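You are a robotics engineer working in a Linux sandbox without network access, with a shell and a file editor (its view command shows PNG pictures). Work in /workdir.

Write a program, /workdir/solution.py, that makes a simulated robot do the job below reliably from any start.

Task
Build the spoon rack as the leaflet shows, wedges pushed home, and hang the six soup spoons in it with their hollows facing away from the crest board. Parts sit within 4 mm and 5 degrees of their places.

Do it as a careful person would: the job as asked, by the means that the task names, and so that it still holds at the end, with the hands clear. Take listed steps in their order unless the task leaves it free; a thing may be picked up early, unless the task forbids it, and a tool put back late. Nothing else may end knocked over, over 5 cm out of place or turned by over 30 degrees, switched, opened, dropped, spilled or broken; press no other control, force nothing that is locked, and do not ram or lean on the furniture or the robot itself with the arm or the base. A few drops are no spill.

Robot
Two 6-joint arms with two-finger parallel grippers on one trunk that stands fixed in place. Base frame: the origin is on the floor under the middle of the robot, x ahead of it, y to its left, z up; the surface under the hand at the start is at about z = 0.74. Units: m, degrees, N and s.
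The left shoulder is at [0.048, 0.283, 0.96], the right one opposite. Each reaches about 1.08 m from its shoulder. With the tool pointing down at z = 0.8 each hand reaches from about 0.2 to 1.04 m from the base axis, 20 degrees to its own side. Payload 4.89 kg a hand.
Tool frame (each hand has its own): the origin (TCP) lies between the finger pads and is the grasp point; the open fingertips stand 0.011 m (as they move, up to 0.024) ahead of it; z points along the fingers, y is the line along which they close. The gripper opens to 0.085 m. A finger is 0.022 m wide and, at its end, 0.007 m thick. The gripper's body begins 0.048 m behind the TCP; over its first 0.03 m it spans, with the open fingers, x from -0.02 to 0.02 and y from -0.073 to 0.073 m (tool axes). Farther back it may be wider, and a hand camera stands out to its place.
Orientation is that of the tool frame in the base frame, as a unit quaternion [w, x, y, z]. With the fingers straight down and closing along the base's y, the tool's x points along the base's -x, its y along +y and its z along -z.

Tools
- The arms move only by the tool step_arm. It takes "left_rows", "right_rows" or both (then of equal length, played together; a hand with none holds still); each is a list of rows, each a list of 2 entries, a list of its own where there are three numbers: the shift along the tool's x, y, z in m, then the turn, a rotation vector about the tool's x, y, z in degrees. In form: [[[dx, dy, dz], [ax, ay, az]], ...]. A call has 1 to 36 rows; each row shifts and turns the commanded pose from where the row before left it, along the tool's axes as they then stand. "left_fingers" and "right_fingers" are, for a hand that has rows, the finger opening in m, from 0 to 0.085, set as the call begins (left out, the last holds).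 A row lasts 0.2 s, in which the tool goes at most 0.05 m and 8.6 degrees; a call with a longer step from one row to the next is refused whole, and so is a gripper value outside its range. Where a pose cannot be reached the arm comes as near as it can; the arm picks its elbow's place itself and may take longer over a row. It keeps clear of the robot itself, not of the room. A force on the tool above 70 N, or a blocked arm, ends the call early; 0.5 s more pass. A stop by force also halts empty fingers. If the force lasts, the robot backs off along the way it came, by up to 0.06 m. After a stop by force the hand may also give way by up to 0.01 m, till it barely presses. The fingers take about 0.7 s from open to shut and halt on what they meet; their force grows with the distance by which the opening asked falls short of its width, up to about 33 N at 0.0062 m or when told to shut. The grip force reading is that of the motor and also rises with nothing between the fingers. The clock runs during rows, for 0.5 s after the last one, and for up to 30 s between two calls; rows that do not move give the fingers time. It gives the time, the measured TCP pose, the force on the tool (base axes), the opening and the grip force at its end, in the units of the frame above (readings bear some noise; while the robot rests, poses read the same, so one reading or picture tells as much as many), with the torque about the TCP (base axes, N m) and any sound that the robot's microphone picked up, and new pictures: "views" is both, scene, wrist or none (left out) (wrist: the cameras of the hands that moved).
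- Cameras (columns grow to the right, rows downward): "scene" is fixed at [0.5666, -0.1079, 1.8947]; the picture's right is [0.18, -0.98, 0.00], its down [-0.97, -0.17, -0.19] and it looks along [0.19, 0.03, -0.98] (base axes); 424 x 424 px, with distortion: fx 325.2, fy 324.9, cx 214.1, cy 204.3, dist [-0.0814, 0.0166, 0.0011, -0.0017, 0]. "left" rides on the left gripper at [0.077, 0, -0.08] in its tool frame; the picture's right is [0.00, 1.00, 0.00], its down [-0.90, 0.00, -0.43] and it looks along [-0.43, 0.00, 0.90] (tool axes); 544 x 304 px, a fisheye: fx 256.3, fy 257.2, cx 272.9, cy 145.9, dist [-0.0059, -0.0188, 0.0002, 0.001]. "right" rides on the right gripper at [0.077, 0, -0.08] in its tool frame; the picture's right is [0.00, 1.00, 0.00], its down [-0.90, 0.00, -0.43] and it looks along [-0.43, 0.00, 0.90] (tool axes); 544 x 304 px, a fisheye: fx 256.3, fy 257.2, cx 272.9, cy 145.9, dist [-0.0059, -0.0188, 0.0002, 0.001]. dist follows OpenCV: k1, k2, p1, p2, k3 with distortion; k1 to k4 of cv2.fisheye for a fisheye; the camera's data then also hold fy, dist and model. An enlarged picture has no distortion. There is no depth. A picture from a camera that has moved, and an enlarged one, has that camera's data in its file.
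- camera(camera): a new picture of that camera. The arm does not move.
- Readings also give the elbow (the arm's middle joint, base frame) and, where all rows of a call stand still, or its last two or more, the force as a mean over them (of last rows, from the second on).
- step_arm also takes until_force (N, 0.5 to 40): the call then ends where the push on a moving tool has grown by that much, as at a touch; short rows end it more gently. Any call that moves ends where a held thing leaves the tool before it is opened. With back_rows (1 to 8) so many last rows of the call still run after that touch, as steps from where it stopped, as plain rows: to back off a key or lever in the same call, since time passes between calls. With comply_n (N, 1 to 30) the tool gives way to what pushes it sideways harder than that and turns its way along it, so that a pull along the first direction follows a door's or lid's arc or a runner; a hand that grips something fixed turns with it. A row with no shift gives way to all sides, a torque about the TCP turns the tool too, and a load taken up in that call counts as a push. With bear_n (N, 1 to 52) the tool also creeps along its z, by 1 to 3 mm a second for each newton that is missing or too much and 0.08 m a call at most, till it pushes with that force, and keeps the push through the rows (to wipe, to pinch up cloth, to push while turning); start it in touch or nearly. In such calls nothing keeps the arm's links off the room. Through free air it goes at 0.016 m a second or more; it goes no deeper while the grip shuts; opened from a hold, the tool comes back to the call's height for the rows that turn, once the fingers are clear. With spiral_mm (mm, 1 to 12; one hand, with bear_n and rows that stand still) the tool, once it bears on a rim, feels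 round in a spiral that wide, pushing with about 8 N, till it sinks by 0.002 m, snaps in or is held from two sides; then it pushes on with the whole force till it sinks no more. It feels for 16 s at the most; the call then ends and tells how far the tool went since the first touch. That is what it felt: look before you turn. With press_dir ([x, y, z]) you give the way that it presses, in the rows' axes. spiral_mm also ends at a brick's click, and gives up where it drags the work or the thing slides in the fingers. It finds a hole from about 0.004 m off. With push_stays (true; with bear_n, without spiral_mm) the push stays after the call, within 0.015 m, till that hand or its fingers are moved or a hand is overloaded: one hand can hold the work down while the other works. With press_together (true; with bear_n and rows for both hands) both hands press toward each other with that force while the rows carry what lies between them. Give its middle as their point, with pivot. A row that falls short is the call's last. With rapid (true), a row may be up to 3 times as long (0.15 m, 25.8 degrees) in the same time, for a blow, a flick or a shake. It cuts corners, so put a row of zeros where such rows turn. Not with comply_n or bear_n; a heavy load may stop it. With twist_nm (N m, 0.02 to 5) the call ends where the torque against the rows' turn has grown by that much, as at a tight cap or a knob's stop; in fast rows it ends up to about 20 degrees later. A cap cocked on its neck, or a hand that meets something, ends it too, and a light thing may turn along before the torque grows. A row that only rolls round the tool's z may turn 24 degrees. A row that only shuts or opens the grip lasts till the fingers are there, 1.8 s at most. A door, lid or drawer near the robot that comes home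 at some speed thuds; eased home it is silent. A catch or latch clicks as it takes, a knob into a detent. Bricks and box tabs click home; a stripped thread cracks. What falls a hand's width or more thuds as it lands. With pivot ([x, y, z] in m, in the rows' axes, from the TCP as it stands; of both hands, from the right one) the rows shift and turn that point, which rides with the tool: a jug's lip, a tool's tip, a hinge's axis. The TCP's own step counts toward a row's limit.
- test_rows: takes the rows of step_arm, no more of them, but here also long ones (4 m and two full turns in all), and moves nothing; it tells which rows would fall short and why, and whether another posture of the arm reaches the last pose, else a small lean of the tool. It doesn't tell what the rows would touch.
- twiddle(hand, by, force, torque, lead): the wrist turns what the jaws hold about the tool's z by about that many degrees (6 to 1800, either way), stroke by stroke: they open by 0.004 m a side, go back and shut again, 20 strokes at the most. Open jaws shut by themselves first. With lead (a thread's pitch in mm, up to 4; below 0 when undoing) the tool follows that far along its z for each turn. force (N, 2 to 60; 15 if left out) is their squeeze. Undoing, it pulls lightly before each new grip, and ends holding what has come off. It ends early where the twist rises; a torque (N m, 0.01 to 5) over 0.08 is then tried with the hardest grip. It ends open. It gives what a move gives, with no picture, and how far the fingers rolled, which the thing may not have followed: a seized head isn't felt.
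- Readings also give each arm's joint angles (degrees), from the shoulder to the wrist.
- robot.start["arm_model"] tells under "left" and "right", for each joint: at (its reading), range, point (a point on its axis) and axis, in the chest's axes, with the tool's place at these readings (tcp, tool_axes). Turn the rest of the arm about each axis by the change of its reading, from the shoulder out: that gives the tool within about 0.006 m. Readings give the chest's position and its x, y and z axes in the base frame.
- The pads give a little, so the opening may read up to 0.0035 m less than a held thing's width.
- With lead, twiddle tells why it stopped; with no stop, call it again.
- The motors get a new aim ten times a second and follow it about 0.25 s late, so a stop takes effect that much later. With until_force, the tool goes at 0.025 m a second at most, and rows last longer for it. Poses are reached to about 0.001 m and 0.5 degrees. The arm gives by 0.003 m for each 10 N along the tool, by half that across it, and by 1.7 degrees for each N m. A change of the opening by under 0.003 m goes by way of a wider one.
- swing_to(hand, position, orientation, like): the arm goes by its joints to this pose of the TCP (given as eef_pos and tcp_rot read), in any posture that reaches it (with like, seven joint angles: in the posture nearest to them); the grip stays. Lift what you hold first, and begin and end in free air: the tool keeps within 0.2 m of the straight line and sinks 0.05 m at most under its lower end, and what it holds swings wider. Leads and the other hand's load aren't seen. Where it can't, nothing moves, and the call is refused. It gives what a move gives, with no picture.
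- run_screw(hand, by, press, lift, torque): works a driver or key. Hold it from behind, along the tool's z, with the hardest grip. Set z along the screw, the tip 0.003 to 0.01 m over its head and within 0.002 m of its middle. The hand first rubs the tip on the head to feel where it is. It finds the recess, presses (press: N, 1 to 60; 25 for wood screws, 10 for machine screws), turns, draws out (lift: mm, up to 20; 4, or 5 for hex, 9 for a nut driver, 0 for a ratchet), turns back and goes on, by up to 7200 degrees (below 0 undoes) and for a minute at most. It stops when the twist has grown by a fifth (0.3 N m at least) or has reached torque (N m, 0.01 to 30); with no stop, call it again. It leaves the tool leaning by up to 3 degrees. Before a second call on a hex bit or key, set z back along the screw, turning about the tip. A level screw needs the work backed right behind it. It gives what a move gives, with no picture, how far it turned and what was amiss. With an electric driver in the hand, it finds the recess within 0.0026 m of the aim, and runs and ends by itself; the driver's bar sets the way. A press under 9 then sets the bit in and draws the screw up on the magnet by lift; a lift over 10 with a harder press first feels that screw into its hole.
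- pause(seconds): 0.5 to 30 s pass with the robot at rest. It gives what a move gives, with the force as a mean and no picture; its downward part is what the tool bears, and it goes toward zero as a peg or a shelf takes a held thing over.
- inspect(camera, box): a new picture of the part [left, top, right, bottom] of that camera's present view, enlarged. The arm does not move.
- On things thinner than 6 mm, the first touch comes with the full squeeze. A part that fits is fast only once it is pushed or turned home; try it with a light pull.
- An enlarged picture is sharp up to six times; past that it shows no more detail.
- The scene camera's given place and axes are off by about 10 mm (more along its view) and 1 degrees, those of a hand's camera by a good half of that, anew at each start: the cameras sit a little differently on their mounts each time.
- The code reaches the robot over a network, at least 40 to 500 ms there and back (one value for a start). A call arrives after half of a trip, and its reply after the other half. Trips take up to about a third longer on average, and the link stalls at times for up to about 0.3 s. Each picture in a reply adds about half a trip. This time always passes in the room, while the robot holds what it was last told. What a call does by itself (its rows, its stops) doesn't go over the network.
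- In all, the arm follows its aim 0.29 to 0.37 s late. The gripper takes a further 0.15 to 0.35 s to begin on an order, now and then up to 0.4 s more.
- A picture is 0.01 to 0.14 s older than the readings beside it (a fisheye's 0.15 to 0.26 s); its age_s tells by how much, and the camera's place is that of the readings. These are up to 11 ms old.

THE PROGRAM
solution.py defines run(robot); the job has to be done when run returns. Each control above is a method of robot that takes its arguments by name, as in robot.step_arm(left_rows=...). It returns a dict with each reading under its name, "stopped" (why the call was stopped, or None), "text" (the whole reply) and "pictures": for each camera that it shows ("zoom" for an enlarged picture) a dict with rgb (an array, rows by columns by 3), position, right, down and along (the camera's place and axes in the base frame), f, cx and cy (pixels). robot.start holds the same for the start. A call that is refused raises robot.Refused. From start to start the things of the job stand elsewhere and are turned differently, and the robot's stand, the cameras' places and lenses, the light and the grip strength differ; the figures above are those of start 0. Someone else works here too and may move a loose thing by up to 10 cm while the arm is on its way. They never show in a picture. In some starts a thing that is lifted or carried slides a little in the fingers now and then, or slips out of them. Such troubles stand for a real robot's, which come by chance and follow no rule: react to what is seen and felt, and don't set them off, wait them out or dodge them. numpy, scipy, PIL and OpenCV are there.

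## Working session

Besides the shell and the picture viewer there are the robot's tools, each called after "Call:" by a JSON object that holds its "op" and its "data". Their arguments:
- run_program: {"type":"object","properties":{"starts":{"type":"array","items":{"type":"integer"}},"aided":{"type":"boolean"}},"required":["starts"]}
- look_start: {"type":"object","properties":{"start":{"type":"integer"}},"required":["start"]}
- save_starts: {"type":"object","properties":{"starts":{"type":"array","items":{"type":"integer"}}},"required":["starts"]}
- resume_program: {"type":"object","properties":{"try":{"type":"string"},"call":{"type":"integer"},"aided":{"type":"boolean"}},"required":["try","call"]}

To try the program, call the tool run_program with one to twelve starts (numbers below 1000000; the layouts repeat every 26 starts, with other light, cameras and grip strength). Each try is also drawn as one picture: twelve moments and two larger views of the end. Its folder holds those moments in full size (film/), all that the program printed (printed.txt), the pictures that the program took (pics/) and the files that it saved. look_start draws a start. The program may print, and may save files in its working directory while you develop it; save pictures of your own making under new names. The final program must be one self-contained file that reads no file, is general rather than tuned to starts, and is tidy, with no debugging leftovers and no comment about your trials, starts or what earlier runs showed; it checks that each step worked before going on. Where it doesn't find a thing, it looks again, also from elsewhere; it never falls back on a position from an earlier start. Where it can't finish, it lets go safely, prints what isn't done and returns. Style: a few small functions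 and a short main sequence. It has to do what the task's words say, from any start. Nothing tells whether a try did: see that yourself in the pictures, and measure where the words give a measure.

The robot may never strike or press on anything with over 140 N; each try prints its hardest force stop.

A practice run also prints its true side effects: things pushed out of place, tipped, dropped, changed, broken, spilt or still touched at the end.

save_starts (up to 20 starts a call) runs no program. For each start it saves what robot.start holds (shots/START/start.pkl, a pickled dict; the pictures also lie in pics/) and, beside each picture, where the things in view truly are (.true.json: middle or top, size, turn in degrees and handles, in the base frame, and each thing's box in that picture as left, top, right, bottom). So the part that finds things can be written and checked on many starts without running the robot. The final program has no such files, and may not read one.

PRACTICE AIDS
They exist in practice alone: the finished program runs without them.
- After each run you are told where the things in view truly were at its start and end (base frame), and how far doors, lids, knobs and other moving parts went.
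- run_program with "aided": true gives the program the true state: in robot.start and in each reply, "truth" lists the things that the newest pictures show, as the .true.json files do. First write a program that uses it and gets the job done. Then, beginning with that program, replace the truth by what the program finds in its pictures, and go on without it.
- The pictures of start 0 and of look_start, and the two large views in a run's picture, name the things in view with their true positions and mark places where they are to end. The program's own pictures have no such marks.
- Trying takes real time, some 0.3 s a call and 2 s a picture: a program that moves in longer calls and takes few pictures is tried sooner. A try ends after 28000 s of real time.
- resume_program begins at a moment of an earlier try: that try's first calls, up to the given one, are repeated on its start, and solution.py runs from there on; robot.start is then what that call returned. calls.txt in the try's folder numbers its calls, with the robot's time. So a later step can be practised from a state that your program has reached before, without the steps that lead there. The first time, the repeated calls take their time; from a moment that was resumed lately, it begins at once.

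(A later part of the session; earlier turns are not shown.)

```bash
cd /workdir && cat src/30_vision.py src/40_arms.py
```

```text
# ---------------------------------------------------------------- pictures

MOUNT = frame((77, 0, -80), (-0.903, 0, -0.43), (-0.43, 0, 0.903))
UNCALIBRATED = (9, 9, 6, 1, 1, 2)
# Logarithms of red/green, blue/green and brightness, less those of the bench top: the mean and the spread.
COLOURS = {"oak": ((0.42, -0.29, 0.1), (0.09, 0.15, 0.7)), "walnut": ((0.32, -0.01, -0.4), (0.11, 0.1, 0.5)),
           "ash": ((0.27, -0.12, 0.5), (0.08, 0.12, 0.37)), "cherry": ((0.57, -0.34, 0.1), (0.09, 0.12, 0.5)),
           "paper": ((0.17, 0.11, 0.6), (0.08, 0.08, 0.3)), "bench": ((0, 0, -0.2), (0.08, 0.09, 0.9))}


def log_colours(rgb):
    logs = np.log(cv2.GaussianBlur(rgb.astype(np.float32), (0, 0), 0.6) + 4)
    return np.stack([logs[..., 0] - logs[..., 1], logs[..., 2] - logs[..., 1], logs[..., 1]], -1)


def bench_colour(colours):
    """The median colour of the green pixels and their share."""
    red, blue, light = np.moveaxis(colours, -1, 0)
    green = (light > 3.6) & (blue < 0.03) & (red + blue < -0.15) & (red < -0.08)
    return (np.median(colours[green], 0) if green.any() else np.array([-0.15, -0.11, 4.7])), green.mean()


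class Lens:
    """What is known of a camera: the colour it gives the bench, and its error of place, turn and scale (%)."""

    def __init__(self, picture):
        self.bench, self.error, self.calibrated = bench_colour(log_colours(picture["rgb"]))[0], np.zeros(7), False


class View:
    """A picture and the place it was taken from; a hand camera's view knows its tool pose and fingers."""

    def __init__(self, picture, lens, tcp=None, fingers=np.zeros((0, 4))):
        self.picture, self.lens = picture, lens
        self.nominal = frame(np.array(picture["position"]) * 1000, picture["down"], np.array(picture["along"]))
        self.tool = self.nominal @ inv(MOUNT)
        if tcp is not None:
            self.tool[:3, 3] = tcp
            self.nominal = self.tool @ MOUNT
        self.fingers = np.c_[carry(self.tool, fingers[:, :3]), fingers[:, 3]]
        colours = log_colours(picture["rgb"])
        own, share = bench_colour(colours)
        self.colours = (colours - np.r_[lens.bench[:2], (own if share > 0.03 else lens.bench)[2]]).astype(np.float32)
        self.levels = (picture["rgb"].astype(np.float32) / 255) ** 1.4 * 300
        self.usable = cv2.blur(picture["rgb"].max(-1), (5, 5)) > 6
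        self.usable = cv2.erode(self.usable.astype(np.float32), np.ones((7, 7)), borderValue=0)
        for (column, row), ball in zip(self.pixels(self.fingers[:, :3]), self.fingers):
            radius = picture["f"] * (ball[3] + 1.5) / norm(ball[:3] - self.eye)
            if abs(column) + abs(row) < 5000:
                cv2.circle(self.usable, (int(column), int(row)), int(radius), 0, -1)

    @property
    def eye(self):
        return carry(self.nominal, self.lens.error[:3])

    def pixels(self, points, error=None):
        error, picture = self.lens.error if error is None else error, self.picture
        local = carry(inv(self.nominal @ pose(*error[:6])), points)
        flat = local[..., :2] / np.maximum(local[..., 2:], 1e-3)
        radius = norm(flat, axis=-1, keepdims=True) + 1e-9
        if picture.get("model") == "fisheye":
            angle = np.arctan(radius)
            flat = flat / radius * angle * np.polyval(np.r_[picture["dist"][::-1], 1], angle ** 2)
        elif "dist" in picture:
            k1, k2, p1, p2 = picture["dist"][:4]
            skew = 2 * flat * (flat @ [p2, p1])[..., None] + radius ** 2 * [p2, p1]
            flat = flat * (1 + k1 * radius ** 2 + k2 * radius ** 4) + skew
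        focal = np.array([picture["f"], picture.get("fy", picture["f"])]) * (1 + error[6] / 100)
        return np.clip(flat * focal + (picture["cx"], picture["cy"]), -1e4, 1e4)

    def likeness(self, material):
        """For each pixel, from 0 to 1, how like this material it looks."""
        mean, spread = np.float32(COLOURS[material])
        return np.minimum(1.4 * np.exp(-0.5 * (((self.colours - mean) / spread) ** 2).sum(-1)), 1)


def sample(image, pixels):
    """The image at a two-dimensional array of pixel positions."""
    return cv2.remap(np.asarray(image, np.float32), pixels.astype(np.float32), None, cv2.INTER_LINEAR)


def lattice(low, high, cell, height):
    columns, rows = np.meshgrid(np.arange(low[0], high[0], cell), np.arange(low[1], high[1], cell))
    return np.stack([columns, rows, np.full(columns.shape, float(height))], -1)


def plan_view(views, material, points, hiding=()):
    """The likeness to a material at these points, mostly from the nearest view, and the highest in any view.

    Both are -1 where no view shows the point.
    """
    total, weight = np.zeros((2,) + points.shape[:2])
    highest = weight - 1
    for view in views:
        pixels, far = view.pixels(points), norm(points - view.eye, axis=-1)
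        shown = (sample(view.usable, pixels) > 0.9) & (far < 800)
        for thing in hiding:
            shown[shown] = ~thing.hides(points[shown], view.eye)
        trust, likeness = shown * (300 / far) ** 6, sample(view.likeness(material), pixels)
        total, weight = total + trust * likeness, weight + trust
        highest = np.maximum(highest, np.where(shown, likeness, -1))
    return np.where(weight > 0, total / np.maximum(weight, 1e-9), -1), highest


def matches(shape, image, cell):
    """Places in a plan view where the shape's outline fits, the best first: the score up to 1, x, y and angle."""
    half = int((shape.radius + 12) / cell)
    points = lattice((-half * cell,) * 2, ((half + 0.5) * cell,) * 2, cell, 0)
    middle, image = (shape.low + shape.high) / 2, np.pad(np.where(image < 0, 0.3, image), half)
    best, angles = -1.0, 0.0
    for angle in np.arange(0, 360 / len(shape.turns), 7.5 if shape.radius < 40 else 4):
        away = shape.field(carry(pose(*middle, rz=-angle), points))
        inside, border = away < 0, (away > 1.5) & (away < 11)
        score = cv2.matchTemplate(np.float32(image), np.float32(inside / inside.sum() - border / border.sum()), cv2.TM_CCORR)
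        best, angles = np.maximum(score, best), np.where(score > best, angle, angles)
    peaks = np.argwhere((best == ndimage.maximum_filter(best, int(22 / cell))) & (best > 0.25))
    return sorted([(best[row, column], column * cell, row * cell, angles[row, column]) for row, column in peaks])[::-1]


class Edges:
    """The edges of some things that a view should show, and how the picture changes across each."""

    def __init__(self, view, things, others, reach):
        self.view, self.offsets = view, np.arange(-reach, reach + 0.1, 0.5)
        points, tangents = np.concatenate([self.facing(thing) for thing in things], 1)
        shown = sample(view.usable, view.pixels(points)[None])[0] > 0.9 if len(points) else np.zeros(0, bool)
        for other in others + [thing for thing in things if not thing.shape.bowl]:
            shown[shown] = ~other.hides(points[shown], view.eye)
        self.points, self.pixels = points[shown], view.pixels(points[shown])
        along = view.pixels(self.points + tangents[shown]) - self.pixels
        self.normals = unit(along[:, ::-1] * (1, -1))
        self.weights = np.clip(norm(along, axis=1), 0.1, 1)
        self.slopes = np.zeros((0, len(self.offsets)))
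        if shown.any():
            steps = np.arange(-reach - 0.5, reach + 0.6, 0.5)[:, None]
            across = self.pixels[:, None] + steps * self.normals[:, None]
            profile = sum(sample(view.levels, across + k * unit(along)[:, None]) for k in (-1.5, 0, 1.5)) / 3
            change = norm(profile[:, 2:] - profile[:, :-2], axis=2) * (sample(view.usable, across)[:, 1:-1] > 0.9)
            self.slopes = change / (12 + 0.06 * profile[:, 1:-1].mean(2))
            for a, b in spatial.cKDTree(self.pixels).query_pairs(2.5):
                if norm(self.points[a] - self.points[b]) > 6:
                    self.weights[[a, b]] = np.minimum(self.weights[[a, b]], 0.3)

    def facing(self, thing):
        shape = thing.shape
        towards = unit(carry(inv(thing.pose), self.view.eye) - shape.points)
        first, second = np.einsum("nfk,nk->fn", shape.faces, towards)
        chosen = first * second < 0 if shape.bowl else np.maximum(first, second) > 0.03
        return carry(thing.pose, shape.points[chosen]), shape.tangents[chosen] @ thing.pose[:3, :3].T

    def nearest(self):
        """For each edge sample the offset of the picture's edge and how marked it is."""
        rows = np.arange(len(self.slopes))
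        index = np.argmax((self.slopes * np.exp(-0.7 * (self.offsets / self.offsets[-1]) ** 2))[:, 1:-1], 1) + 1
        before, peak, after = (self.slopes[rows, index + k] for k in (-1, 0, 1))
        fine = np.clip(0.5 * (before - after) / np.minimum(before - 2 * peak + after, -1e-6), -1, 1)
        return self.offsets[index] + 0.5 * fine, np.clip((peak - 0.12) / 0.3, 0, 1) * (peak >= np.maximum(before, after))


class Fit:
    """Moves things as one piece, about and along the axes of a pivot, till their edges lie on those in the views.

    Afterwards support is the share of the edges found, seen their length in samples, and motion what was done.
    """

    def __init__(self, things, views, spread, others=(), pivot=None):
        self.things, self.views, self.spread = things, views, np.array(spread, float)
        self.others = [other for other in others if other not in things]
        self.pivot = things[0].pose @ pose(*things[0].shape.centre) if pivot is None else pivot
        self.start, self.state = [thing.pose for thing in things], np.zeros(6)
        self.motion, self.support, self.seen = np.eye(4), 0, 0
        edges, rates = self.observe(2)
        if len(rates) < 12:
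            return
        reach = np.clip(np.percentile(norm(rates * self.spread, axis=1), 80) * 2.5, 4, 60)
        self.search(*self.observe(np.ceil(reach)))
        for reach in (5, 3, 2.5, 2.5):
            self.refine(*self.observe(reach), reach / 4)

    def moved(self, state):
        return self.pivot @ pose(*state) @ inv(self.pivot)

    def place(self, state):
        self.state, self.motion = state, self.moved(state)
        for thing, start in zip(self.things, self.start):
            thing.pose = self.motion @ start

    def observe(self, reach):
        """The edges in all views, and by how many pixels each moves across itself with each of the six numbers."""
        edges = [Edges(view, self.things, self.others, reach) for view in self.views]
        steps = [self.moved(self.state + 0.1 * axis) @ inv(self.motion) for axis in np.eye(6)]
        rates = [np.stack([((e.view.pixels(carry(step, e.points)) - e.pixels) * e.normals).sum(1) * 10
                           for step in steps], 1) for e in edges]
        return edges, np.concatenate(rates)

    def search(self, edges, rates):
        """Draws poses ever closer round those whose edges match best."""
        slopes, weights = (np.concatenate([getattr(e, name) for e in edges]) for name in ("slopes", "weights"))
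        every = slice(None, None, len(slopes) // 500 + 1)
        slopes, weights, rates = slopes[every], weights[every], rates[every] * self.spread
        marks = slopes / (slopes + 0.6)
        marks = np.pad(marks - marks.mean(1, keepdims=True), ((0, 0), (1, 1))) * weights[:, None]
        width, random = marks.shape[1], np.random.default_rng(0)
        draws = random.normal(size=(4000, 6)) * 1.2
        for blur in np.geomspace(max(width / 24, 2), 1.5, 6):
            blurred = ndimage.gaussian_filter1d(marks, blur, axis=1) * blur ** 0.5
            index = np.clip(np.rint(2 * draws @ rates.T + width // 2), 0, width - 1).astype(int)
            score = blurred[np.arange(len(marks)), index].sum(1) / weights.sum() - 0.004 * (draws ** 2).sum(1)
            best = draws[np.argsort(-score)[:40]]
            pairs = best[random.integers(40, size=(3, 1500))]
            draws = np.r_[best, pairs[0] + 0.5 * (pairs[1] - pairs[2]) * random.random((1500, 1))]
        self.place(best[0] * self.spread)

    def refine(self, edges, rates, scale):
        offsets, marked = np.concatenate([e.nearest() for e in edges], 1)
        weights, step = np.concatenate([e.weights for e in edges]), np.zeros(6)
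        rates, state = rates * self.spread, self.state / np.maximum(self.spread, 1e-9)
        for _ in range(5):
            trust = weights * marked / (1 + ((offsets - rates @ step) / scale) ** 2)
            step = np.linalg.solve(rates.T * trust @ rates + np.eye(6), rates.T @ (trust * offsets) - state)
        self.place(self.state + step * self.spread)
        self.seen = weights.sum()
        self.support = (weights * marked * (abs(offsets - rates @ step) < 1.3)).sum() / max(self.seen, 8)


def calibrate(views, foot):
    """Finds the errors of the hand cameras, and the foot's pose, from views of the foot from many sides."""
    sightings, foot.pose = [], flat(foot.pose, FOOT.thick)
    for view in views:
        alone = Thing(FOOT, foot.pose)
        if Fit([alone], [view], UNCALIBRATED).support > 0.45:
            edges = Edges(view, [alone], [], 2.5)
            offsets, marked = edges.nearest()
            good = marked * edges.weights > 0.4
            found = edges.pixels + offsets[:, None] * edges.normals
            sightings.append((view, carry(inv(alone.pose), edges.points[good]), found[good], edges.normals[good]))
    lenses = list(dict.fromkeys(view.lens for view in views))

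    def misses(state):
        where, errors = foot.pose @ pose(*state[:2], rz=state[2]), state[3:].reshape(-1, 7)
        pixels = [((view.pixels(carry(where, points), errors[lenses.index(view.lens)]) - found) * normals).sum(1)
                  for view, points, found, normals in sightings]
        return np.concatenate(pixels + [(errors / (5, 5, 5, 0.6, 0.6, 0.6, 0.15)).ravel()])

    start = np.concatenate([np.zeros(3)] + [lens.error for lens in lenses])
    result = optimize.least_squares(misses, start, loss="soft_l1", f_scale=0.5)
    foot.pose = foot.pose @ pose(*result.x[:2], rz=result.x[2])
    for lens, error in zip(lenses, result.x[3:].reshape(-1, 7)):
        lens.error, lens.calibrated = error, sum(view.lens is lens for view, *_ in sightings) >= 4
    return np.median(abs(result.fun))
# ---------------------------------------------------------------- the arms

SHOULDER, UPPER, FORE, OFFSET, WRIST, FLANGE = np.array([60, -420, 960]), 425, 392, 134, 100, 242
LIMITS = np.array([(-165, 165), (-90, 107), (8, 158), (-60, 268), (18, 162), (-172, 172)])
RAISE = np.array([0, 1, 0, 1, 0, 0])


def fingertip(opening):
    """How far the fingertips stand ahead of the tool's origin."""
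    return np.sqrt(57 ** 2 - (opening / 2 - 5) ** 2) - 33


def gripper_balls(opening):
    """Balls (x, y, z, radius) in the tool's frame that fill the fingers and their links, then the rest."""
    half, tip, swing = opening / 2, fingertip(opening), opening / 85
    knuckle, elbow = np.array([half + 25, tip - 51]), np.array([55 + 7 * swing, -64 - 23 * swing])
    finger = [(x, half + y, tip, 0) for x in (-11, 11) for y in (0, 7)]
    finger += [(x, half + 3.5, tip - 3.5, 3.5) for x in (-7.5, 0, 7.5)]
    finger += [(x, half + 6.8, tip - z, 6.8) for x in (-5, 5) for z in (12, 21, 30)]
    finger += [(x, half + 9, tip - 44, 9) for x in (-11, 0, 11)] + [(x, *knuckle, 9) for x in (-6, 6)]
    finger += [(0, *(knuckle + (elbow - knuckle) * t), 14) for t in (0.5, 1)] + [(0, 22, -69, 22)]
    body = [(0, 0, -69, 22), (0, 0, -112, 44), (0, 0, -150, 46), (0, 0, -195, 50), (-42, 0, -94, 20), (-42, 0, -112, 20),
            (81, 0, -99, 25), (56, 0, -112, 16)]
    return np.array(finger + [(x, -y, z, r) for x, y, z, r in finger] + body, float)


def placed(poses, balls):
    """The balls carried by each of the poses."""
    points = balls[..., :3] @ np.swapaxes(poses[..., :3, :3], -1, -2) + poses[..., None, :3, 3]
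    return np.concatenate([points, np.broadcast_to(balls[..., 3:], points.shape[:-1] + (1,))], -1)


class Arm:
    """Kinematics of an arm in its usual posture; the left one mirrors the right. All methods take batches."""

    def __init__(self, name):
        self.name, self.mirror = name, np.diag([1, 1 if name == "right" else -1, 1, 1])

    def joints(self, tools):
        """Joint angles for tool poses; out of reach, the elbow's angle is negative."""
        x, _, z, origin = np.moveaxis((self.mirror @ tools @ self.mirror)[..., :3, :], -1, 0)
        wrist = origin - FLANGE * z - SHOULDER
        away = np.maximum(norm(wrist[..., :2], axis=-1), OFFSET)
        pan = np.arctan2(wrist[..., 1], wrist[..., 0]) - np.arcsin(OFFSET / away)
        ahead = np.stack([np.cos(pan), np.sin(pan), 0 * pan], -1)
        pitch = np.arctan2(-(z * ahead).sum(-1), -z[..., 2])
        link = ahead * np.cos(pitch)[..., None] - Z * np.sin(pitch)[..., None]
        out, up = ((wrist - WRIST * link) * ahead).sum(-1), (wrist - WRIST * link)[..., 2]
        bend = (out ** 2 + up ** 2 - UPPER ** 2 - FORE ** 2) / (2 * UPPER * FORE)
        elbow = np.arccos(np.clip(bend, -1, 1)) - np.maximum(bend - 1, 0)
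        lift = np.arctan2(out, up) - np.arctan2(FORE * np.sin(elbow), UPPER + FORE * np.cos(elbow))
        lean = np.arccos(np.clip((z * np.cross(Z, ahead)).sum(-1), -1, 1))
        spin = np.arctan2((x * np.cross(link, z)).sum(-1), -(x * link).sum(-1))
        return np.degrees(np.stack([pan, lift, elbow, lift + elbow - pitch, lean, spin], -1))

    @staticmethod
    def slack(joints):
        """By how many degrees the joints stay within their limits."""
        return np.minimum(joints - LIMITS[:, 0], LIMITS[:, 1] - joints).min(-1)

    def chain(self, joints):
        """The tool poses at these joint angles, and balls that fill the arm."""
        pan, lift, elbow, wrist, lean, spin = np.moveaxis(np.radians(joints), -1, 0)[..., None]
        ahead, side = X * np.cos(pan) + Y * np.sin(pan), Y * np.cos(pan) - X * np.sin(pan)
        upper, fore, link = (ahead * np.sin(a) + Z * np.cos(a)
                             for a in (lift, lift + elbow, lift + elbow - wrist + np.pi / 2))
        z = np.cross(link, side) * -np.sin(lean) + side * np.cos(lean)
        x = np.cross(link, z) * np.sin(spin) - link * np.cos(spin)
        middle = SHOULDER + UPPER * upper
        end = middle + FORE * fore
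        head = end + OFFSET * side + WRIST * link
        tools = np.zeros(x.shape[:-1] + (4, 4)) + np.eye(4)
        tools[..., :3, :] = np.stack([x, np.cross(z, x), z, head + FLANGE * z], -1)
        balls = [(SHOULDER + UPPER * t * upper + 138 * side, 66) for t in (0.3, 0.55, 0.8, 1)] + [(middle + 20 * side, 62)]
        balls += [(middle + FORE * t * fore + 7 * side, 46) for t in (0.15, 0.3, 0.45, 0.6, 0.75, 0.88)]
        balls += [(end + s * side, 46) for s in (-15, 22, 60, 98)] + [(head - s * link, 46) for s in (0, 40, 80, 120)]
        balls += [(head + s * z, 46) for s in (-26, 22)]
        balls = np.stack([np.concatenate([point, 0 * pan + radius], -1) for point, radius in balls], -2)
        return self.mirror @ tools @ self.mirror, balls @ self.mirror
```

```bash
cd /workdir && cat src/50_hands.py src/55_views.py
```

```text
BACK, LIFT = 40, 34 * Z


class Hand(Arm):
    """An arm with its gripper and camera. aim is the pose last commanded, tool the one last read.

    load is the thing it holds, grasp the grip used for it, and hold the load's pose in the tool's frame.
    """

    def __init__(self, robot, room, name):
        super().__init__(name)
        self.robot, self.room, self.load, self.grasp, self.hold = robot, room, None, None, None
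        self.lens = Lens(robot.start["pictures"][name])
        self.read(robot.start)
        self.aim, self.halt = self.tool, ""
        self.wait_at(self.tool)

    def wait_at(self, rest):
        """Makes this the pose in which the hand waits while the other works; idle fills the arm there."""
        balls = self.balls(self.joints(rest), gripper_balls(85))
        self.rest, self.idle = rest, balls[balls[:, 3] > 20]

    def read(self, reply):
        self.reply, self.tool = reply, pose(*np.array(reply[self.name + "_eef_pos"]) * 1000)
        self.tool[:3, :3] = Rotation.from_quat(np.roll(reply[self.name + "_tcp_rot"], -1)).as_matrix()
        self.width, self.force = reply[self.name + "_grip_width"] * 1000, np.array(reply[self.name + "_force"])
        if self.load:
            self.load.pose = self.tool @ self.hold

    def bulk(self, opening=0):
        """Balls in the tool's frame that fill the gripper, opened at least this far, and its load."""
        own = gripper_balls(max(opening, self.width))
        return np.r_[own, placed(self.hold, self.load.shape.balls)] if self.load else own

    def balls(self, joints, bulk):
        tools, links = self.chain(joints)
        return np.concatenate([links, placed(tools, bulk)], -2)

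    def clearance(self, joints, bulk, things=None):
        """The least gap to the room, with these things in it, for each posture; -100 for one that is impossible."""
        able, things = self.slack(joints) > -4, things or self.room.without(self.load)
        gaps, bulk = np.full(able.shape, -100.0), np.broadcast_to(bulk, able.shape + bulk.shape[-2:])
        for first in range(0, able.sum(), 400):
            batch = tuple(index[first:first + 400] for index in np.nonzero(able))
            gaps[batch] = self.room.clearance(self.balls(joints[batch], bulk[batch]), self, things)
        return gaps

    def follow(self, poses, opening=None, **options):
        """Commands these poses one after the other; tells whether the arm stopped on the way."""
        if opening is not None:
            options[self.name + "_fingers"] = float(np.clip(opening, 0, 85)) / 1000
        for first in range(0, len(poses), 36):
            path = np.array([self.aim, *poses[first:first + 36]])
            steps = [numbers(step) for step in inv(path[:-1]) @ path[1:]]
            rows = [[(step[:3] / 1000).tolist(), step[3:].tolist()] for step in steps]
            self.read(self.robot.step_arm(**{self.name + "_rows": rows}, **options))
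            self.aim = path[-1]
            self.halt = self.reply["stopped"] or ("out of reach" if "out of reach" in self.reply["text"] else "")
            if self.halt:
                passed = [path[0]] + [p for a, b in zip(path, path[1:]) for p in between(a, b, 0.5, 0.5)]
                self.aim = min(passed, key=lambda p: np.dot(apart(p, self.tool), (1, 3)))
            if "now the measured one" in self.halt or "out of reach" in self.halt:
                self.aim = self.tool
            if self.load and (self.width < 3 or "left the" in self.halt):
                lost, self.load = self.load, None
                lost.pose = lost.origin
                self.grip(self.grasp.opening)
                raise Trouble(f"the {lost.shape.name} slipped out of the {self.name} hand")
            if self.halt:
                return True
        return False

    def shift(self, vector, step=15, **options):
        """A straight move from the commanded pose; tells whether it was stopped."""
        return self.follow(between(self.aim, shifted(self.aim, vector), step), **options)

    def settle(self, goal, within=0.8, tip=pose()):
        """Moves straight to a near goal, and corrects the aim till the tool, or a tip that it carries, is there."""
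        for share in (1, 0.7, 0.6, 0.6, 0.6, 0.6):
            error = numbers(inv(self.tool @ tip) @ goal @ tip)
            if norm(error[:3]) < within and norm(error[3:]) < 0.7 * within:
                return
            if self.follow(between(self.aim, self.aim @ tip @ pose(*error * share) @ inv(tip), 10, 4)):
                raise Trouble(f"the {self.name} hand met something: {self.halt}")

    def grip(self, opening):
        self.follow([self.aim], opening)

    def release(self, opening):
        """Lets go and draws back along the fingers."""
        self.load = None
        self.grip(opening)
        self.shift(-BACK * self.aim[:3, 2], 10)

    def waypoints(self, ends):
        """Postures through which a way between two tool poses may lead: theirs, and more above and around them."""
        own, random = self.joints(ends), np.random.default_rng(0)
        backed = [self.joints(tools) for tools in (ends @ pose(z=-50), shifted(ends, 50 * Z), shifted(ends, 120 * Z))]
        spread = random.uniform(0.2, 1.3, (200, 1))
        drawn = own[0] + (own[1] - own[0]) * random.choice((0, 0.5, 1), (200, 1))
        drawn += spread * (random.normal(size=(200, 6)) * (12, 12, 20, 25, 20, 30) - 20 * RAISE)
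        return np.concatenate([own, *backed, *(own - angle * RAISE for angle in (5, 12, 22, 36)), drawn])

    def route(self, goal, opening=0):
        """Tool poses along the shortest free way to the goal, or None; it may be narrow only near its ends."""
        bulk, ends = self.bulk(opening), np.array([self.aim, goal])
        tight = self.clearance(self.joints(ends), bulk)

        def free(joints):
            far = np.stack([remoteness(self.chain(joints)[0], end) for end in ends], 1)
            return self.clearance(joints, bulk) >= np.minimum((tight - 2 + 0.2 * np.maximum(far - 40, 0)).min(1), 26)

        nodes = self.waypoints(ends)
        nodes, legs = nodes[free(nodes)], {}
        lengths = spatial.distance.cdist(nodes, nodes) + 8
        for _ in range(400 if tight[1] > 5 else 0):
            distances, onward = csgraph.dijkstra(lengths, indices=1, return_predecessors=True)
            way = [0]
            while way[-1] != 1 and np.isfinite(distances[0]):
                way.append(onward[way[-1]])
            for a, b in set(zip(way, way[1:])) - set(legs):
                legs[a, b] = np.linspace(nodes[a], nodes[b], int(max(abs(nodes[b] - nodes[a]) / (1, 1, 1, 2, 2, 4))) + 2)
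                if not (free(legs[a, b][::6]).all() and free(legs[a, b]).all()):
                    lengths[a, b] = lengths[b, a] = np.inf
            if np.isfinite(lengths[way[:-1], way[1:]]).all():
                return self.paced(np.concatenate([legs[leg] for leg in zip(way, way[1:])]), bulk) if way[1:] else None
        return None

    def paced(self, joints, bulk):
        """Tool poses along these postures, one for each row, closer together where the way is narrow."""
        tools = self.chain(joints)[0]
        steps = remoteness(tools[1:], tools[:-1])
        gone = np.r_[0, np.cumsum(steps)]
        pace = np.min(np.clip(0.7 * self.clearance(joints, bulk), 7, 46) + 0.3 * abs(gone - gone[:, None]), 1)
        turns = remoteness(tools[1:], tools[:-1], 0) / 16
        time = np.r_[0, np.cumsum(np.maximum(turns, steps / pace[1:]) + 1e-6)]
        times = np.linspace(0, time[-1], int(time[-1]) + 2)[1:]
        return list(self.chain(np.stack([np.interp(times, time, angles) for angles in joints.T], 1))[0])

    def go(self, goal, opening=None, poses=None):
        """Moves to the goal through free air, with the other arm out of the way."""
        poses = poses or self.route(goal, opening or 0)
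        if not poses:
            raise Trouble(f"no free way for the {self.name} arm")
        for other in self.room.hands:
            if other is not self and not other.resting():
                other.go(other.rest)
        poses = [p for a, b in zip([self.aim] + poses, poses) for p in between(a, b, 49, 8.4)]
        if self.follow(poses, opening):
            raise Trouble(f"the {self.name} arm was stopped: {self.halt}")
        self.aim = self.aim @ pose(*numbers(inv(self.aim) @ self.tool) / 2)

    def resting(self):
        return max(apart(self.aim, self.rest)) < 8

    def withdraw(self):
        """Chooses a place to wait at that is well clear of the wall, and goes there."""
        postures = np.array([(pan, -12, 105, 95, 90, 0.0) for pan in range(-30, 61, 15)])
        rest = self.chain(postures[np.argmax(np.minimum(self.clearance(postures, self.bulk()), 50))])[0]
        self.go(rest)
        self.wait_at(rest)

    def look(self):
        """A picture from the hand's camera at rest."""
        self.follow([self.aim], views="wrist")
        return self.view(self.reply["pictures"][self.name])

    def view(self, picture):
        view = View(picture, self.lens, self.tool[:3, 3], gripper_balls(self.width)[:-4])
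        self.tool = view.tool
        if self.load:
            self.load.pose = self.tool @ self.hold
        return view


class Room:
    """The bench, whose frame lies at its front right corner with x to the back, and all that stands on it.

    length is how far to the left the work reaches, wall how far to the right of the bench the arms may go. Of the
    things, rack lists the foot and what is built on it, and stock the stand and what came in it. misses lists the
    tool poses at which a grip has failed.
    """

    def __init__(self, robot):
        self.things, self.rack, self.stock, self.layers, self.misses = [], [], [], [], []
        self.hands = [Hand(robot, self, name) for name in ("left", "right")]
        self.bench, self.length, self.wall = pose(z=BENCH), 1400, -30

    def without(self, *things):
        return [thing for thing in self.things if thing not in things]

    def working(self):
        return [hand for hand in self.hands if hand.lens.calibrated]

    def stocked(self):
        return [thing for thing in self.stock if not thing.seat and thing not in self.loads()]

    def loads(self):
        return [hand.load for hand in self.hands if hand.load]

    def clearance(self, balls, hand, things):
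        """For each set of balls the least gap to the bench, the wall at its right, the things and the other arm."""
        points, radii = balls[..., :3].reshape(-1, 3), balls[..., 3].ravel()
        local = carry(inv(self.bench), points)
        gaps = np.minimum(local[:, 2], local[:, 1] + self.wall)
        for field, height in self.layers:
            near = local[:, 2] - radii < height + 60
            gaps[near] = np.minimum(gaps[near], extruded(field(local[near]), local[near, 2] - height))
        low = np.flatnonzero(local[:, 2] - radii < 330)
        for thing, far in zip(things, spatial.distance.cdist([thing.centre for thing in things] + [X], points[low])):
            near = low[far - radii[low] < thing.shape.radius + 40]
            if len(near):
                gaps[near] = np.minimum(gaps[near], thing.distance(points[near]))
        idle, = (other.idle for other in self.hands if other is not hand)
        near = np.all((points > idle[:, :3].min(0) - 220) & (points < idle[:, :3].max(0) + 220), 1)
        gaps[near] = np.minimum(gaps[near], (spatial.distance.cdist(points[near], idle[:, :3]) - idle[:, 3]).min(1) - 45)
        return (gaps - radii).reshape(balls.shape[:-1]).min(-1)
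# ---------------------------------------------------------------- where to look from

def vantages(hand, target, distance, taken, wanted):
    """Free tool poses, with costs, whose camera faces the target and differs by wanted degrees from those taken."""
    ways = [Z] + [heading(a) * np.cos(up) + Z * np.sin(up) for up in np.radians((72, 56, 40)) for a in range(0, 360, 30)]
    cameras = np.array([frame(target + way * distance, heading(spin + 7), -way)
                        for way in ways for spin in range(0, 360, 30)])
    tools = cameras @ inv(MOUNT)
    joints = hand.joints(tools)
    costs = norm((joints - hand.joints(hand.aim)) * (2, 1, 0.5, 0.7, 1, 0.5), axis=1) / 8 + 25 * (1 + cameras[:, 2, 2])
    for view in taken:
        sideways = np.degrees(np.arccos(np.clip(cameras[:, :3, 2] @ unit(target - view.eye), -1, 1)))
        turned = np.degrees(Rotation.from_matrix(view.tool[:3, :3].T @ tools[:, :3, :3]).magnitude())
        costs += np.maximum(wanted - np.minimum(sideways, 45) - np.maximum(turned - 45, 0) * (wanted > 45), 0)
    for thing in hand.room.things:
        if thing is not hand.load and thing.distance(target) > 15:
            costs += 60 * np.repeat(thing.hides(target[None].repeat(len(ways), 0), cameras[::12, :3, 3]), 12)
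    free = (hand.clearance(joints, hand.bulk()) > 18) & (hand.slack(joints) > 5)
    return [(cost, hand, tool) for cost, tool in zip(costs[free], tools[free])]


def look_at(hands, target, distance, taken=(), wanted=45):
    """A view of the target from about this distance, with the handiest of the hands."""
    for farther in (1, 1.4, 1.9):
        options = [option for hand in hands for option in vantages(hand, target, distance * farther, taken, wanted)]
        for _, hand, tool in sorted(options, key=lambda option: option[0])[:3]:
            poses = hand.route(tool)
            if poses:
                hand.go(tool, poses=poses)
                return hand.look()
    raise Trouble("no place to look from")
```

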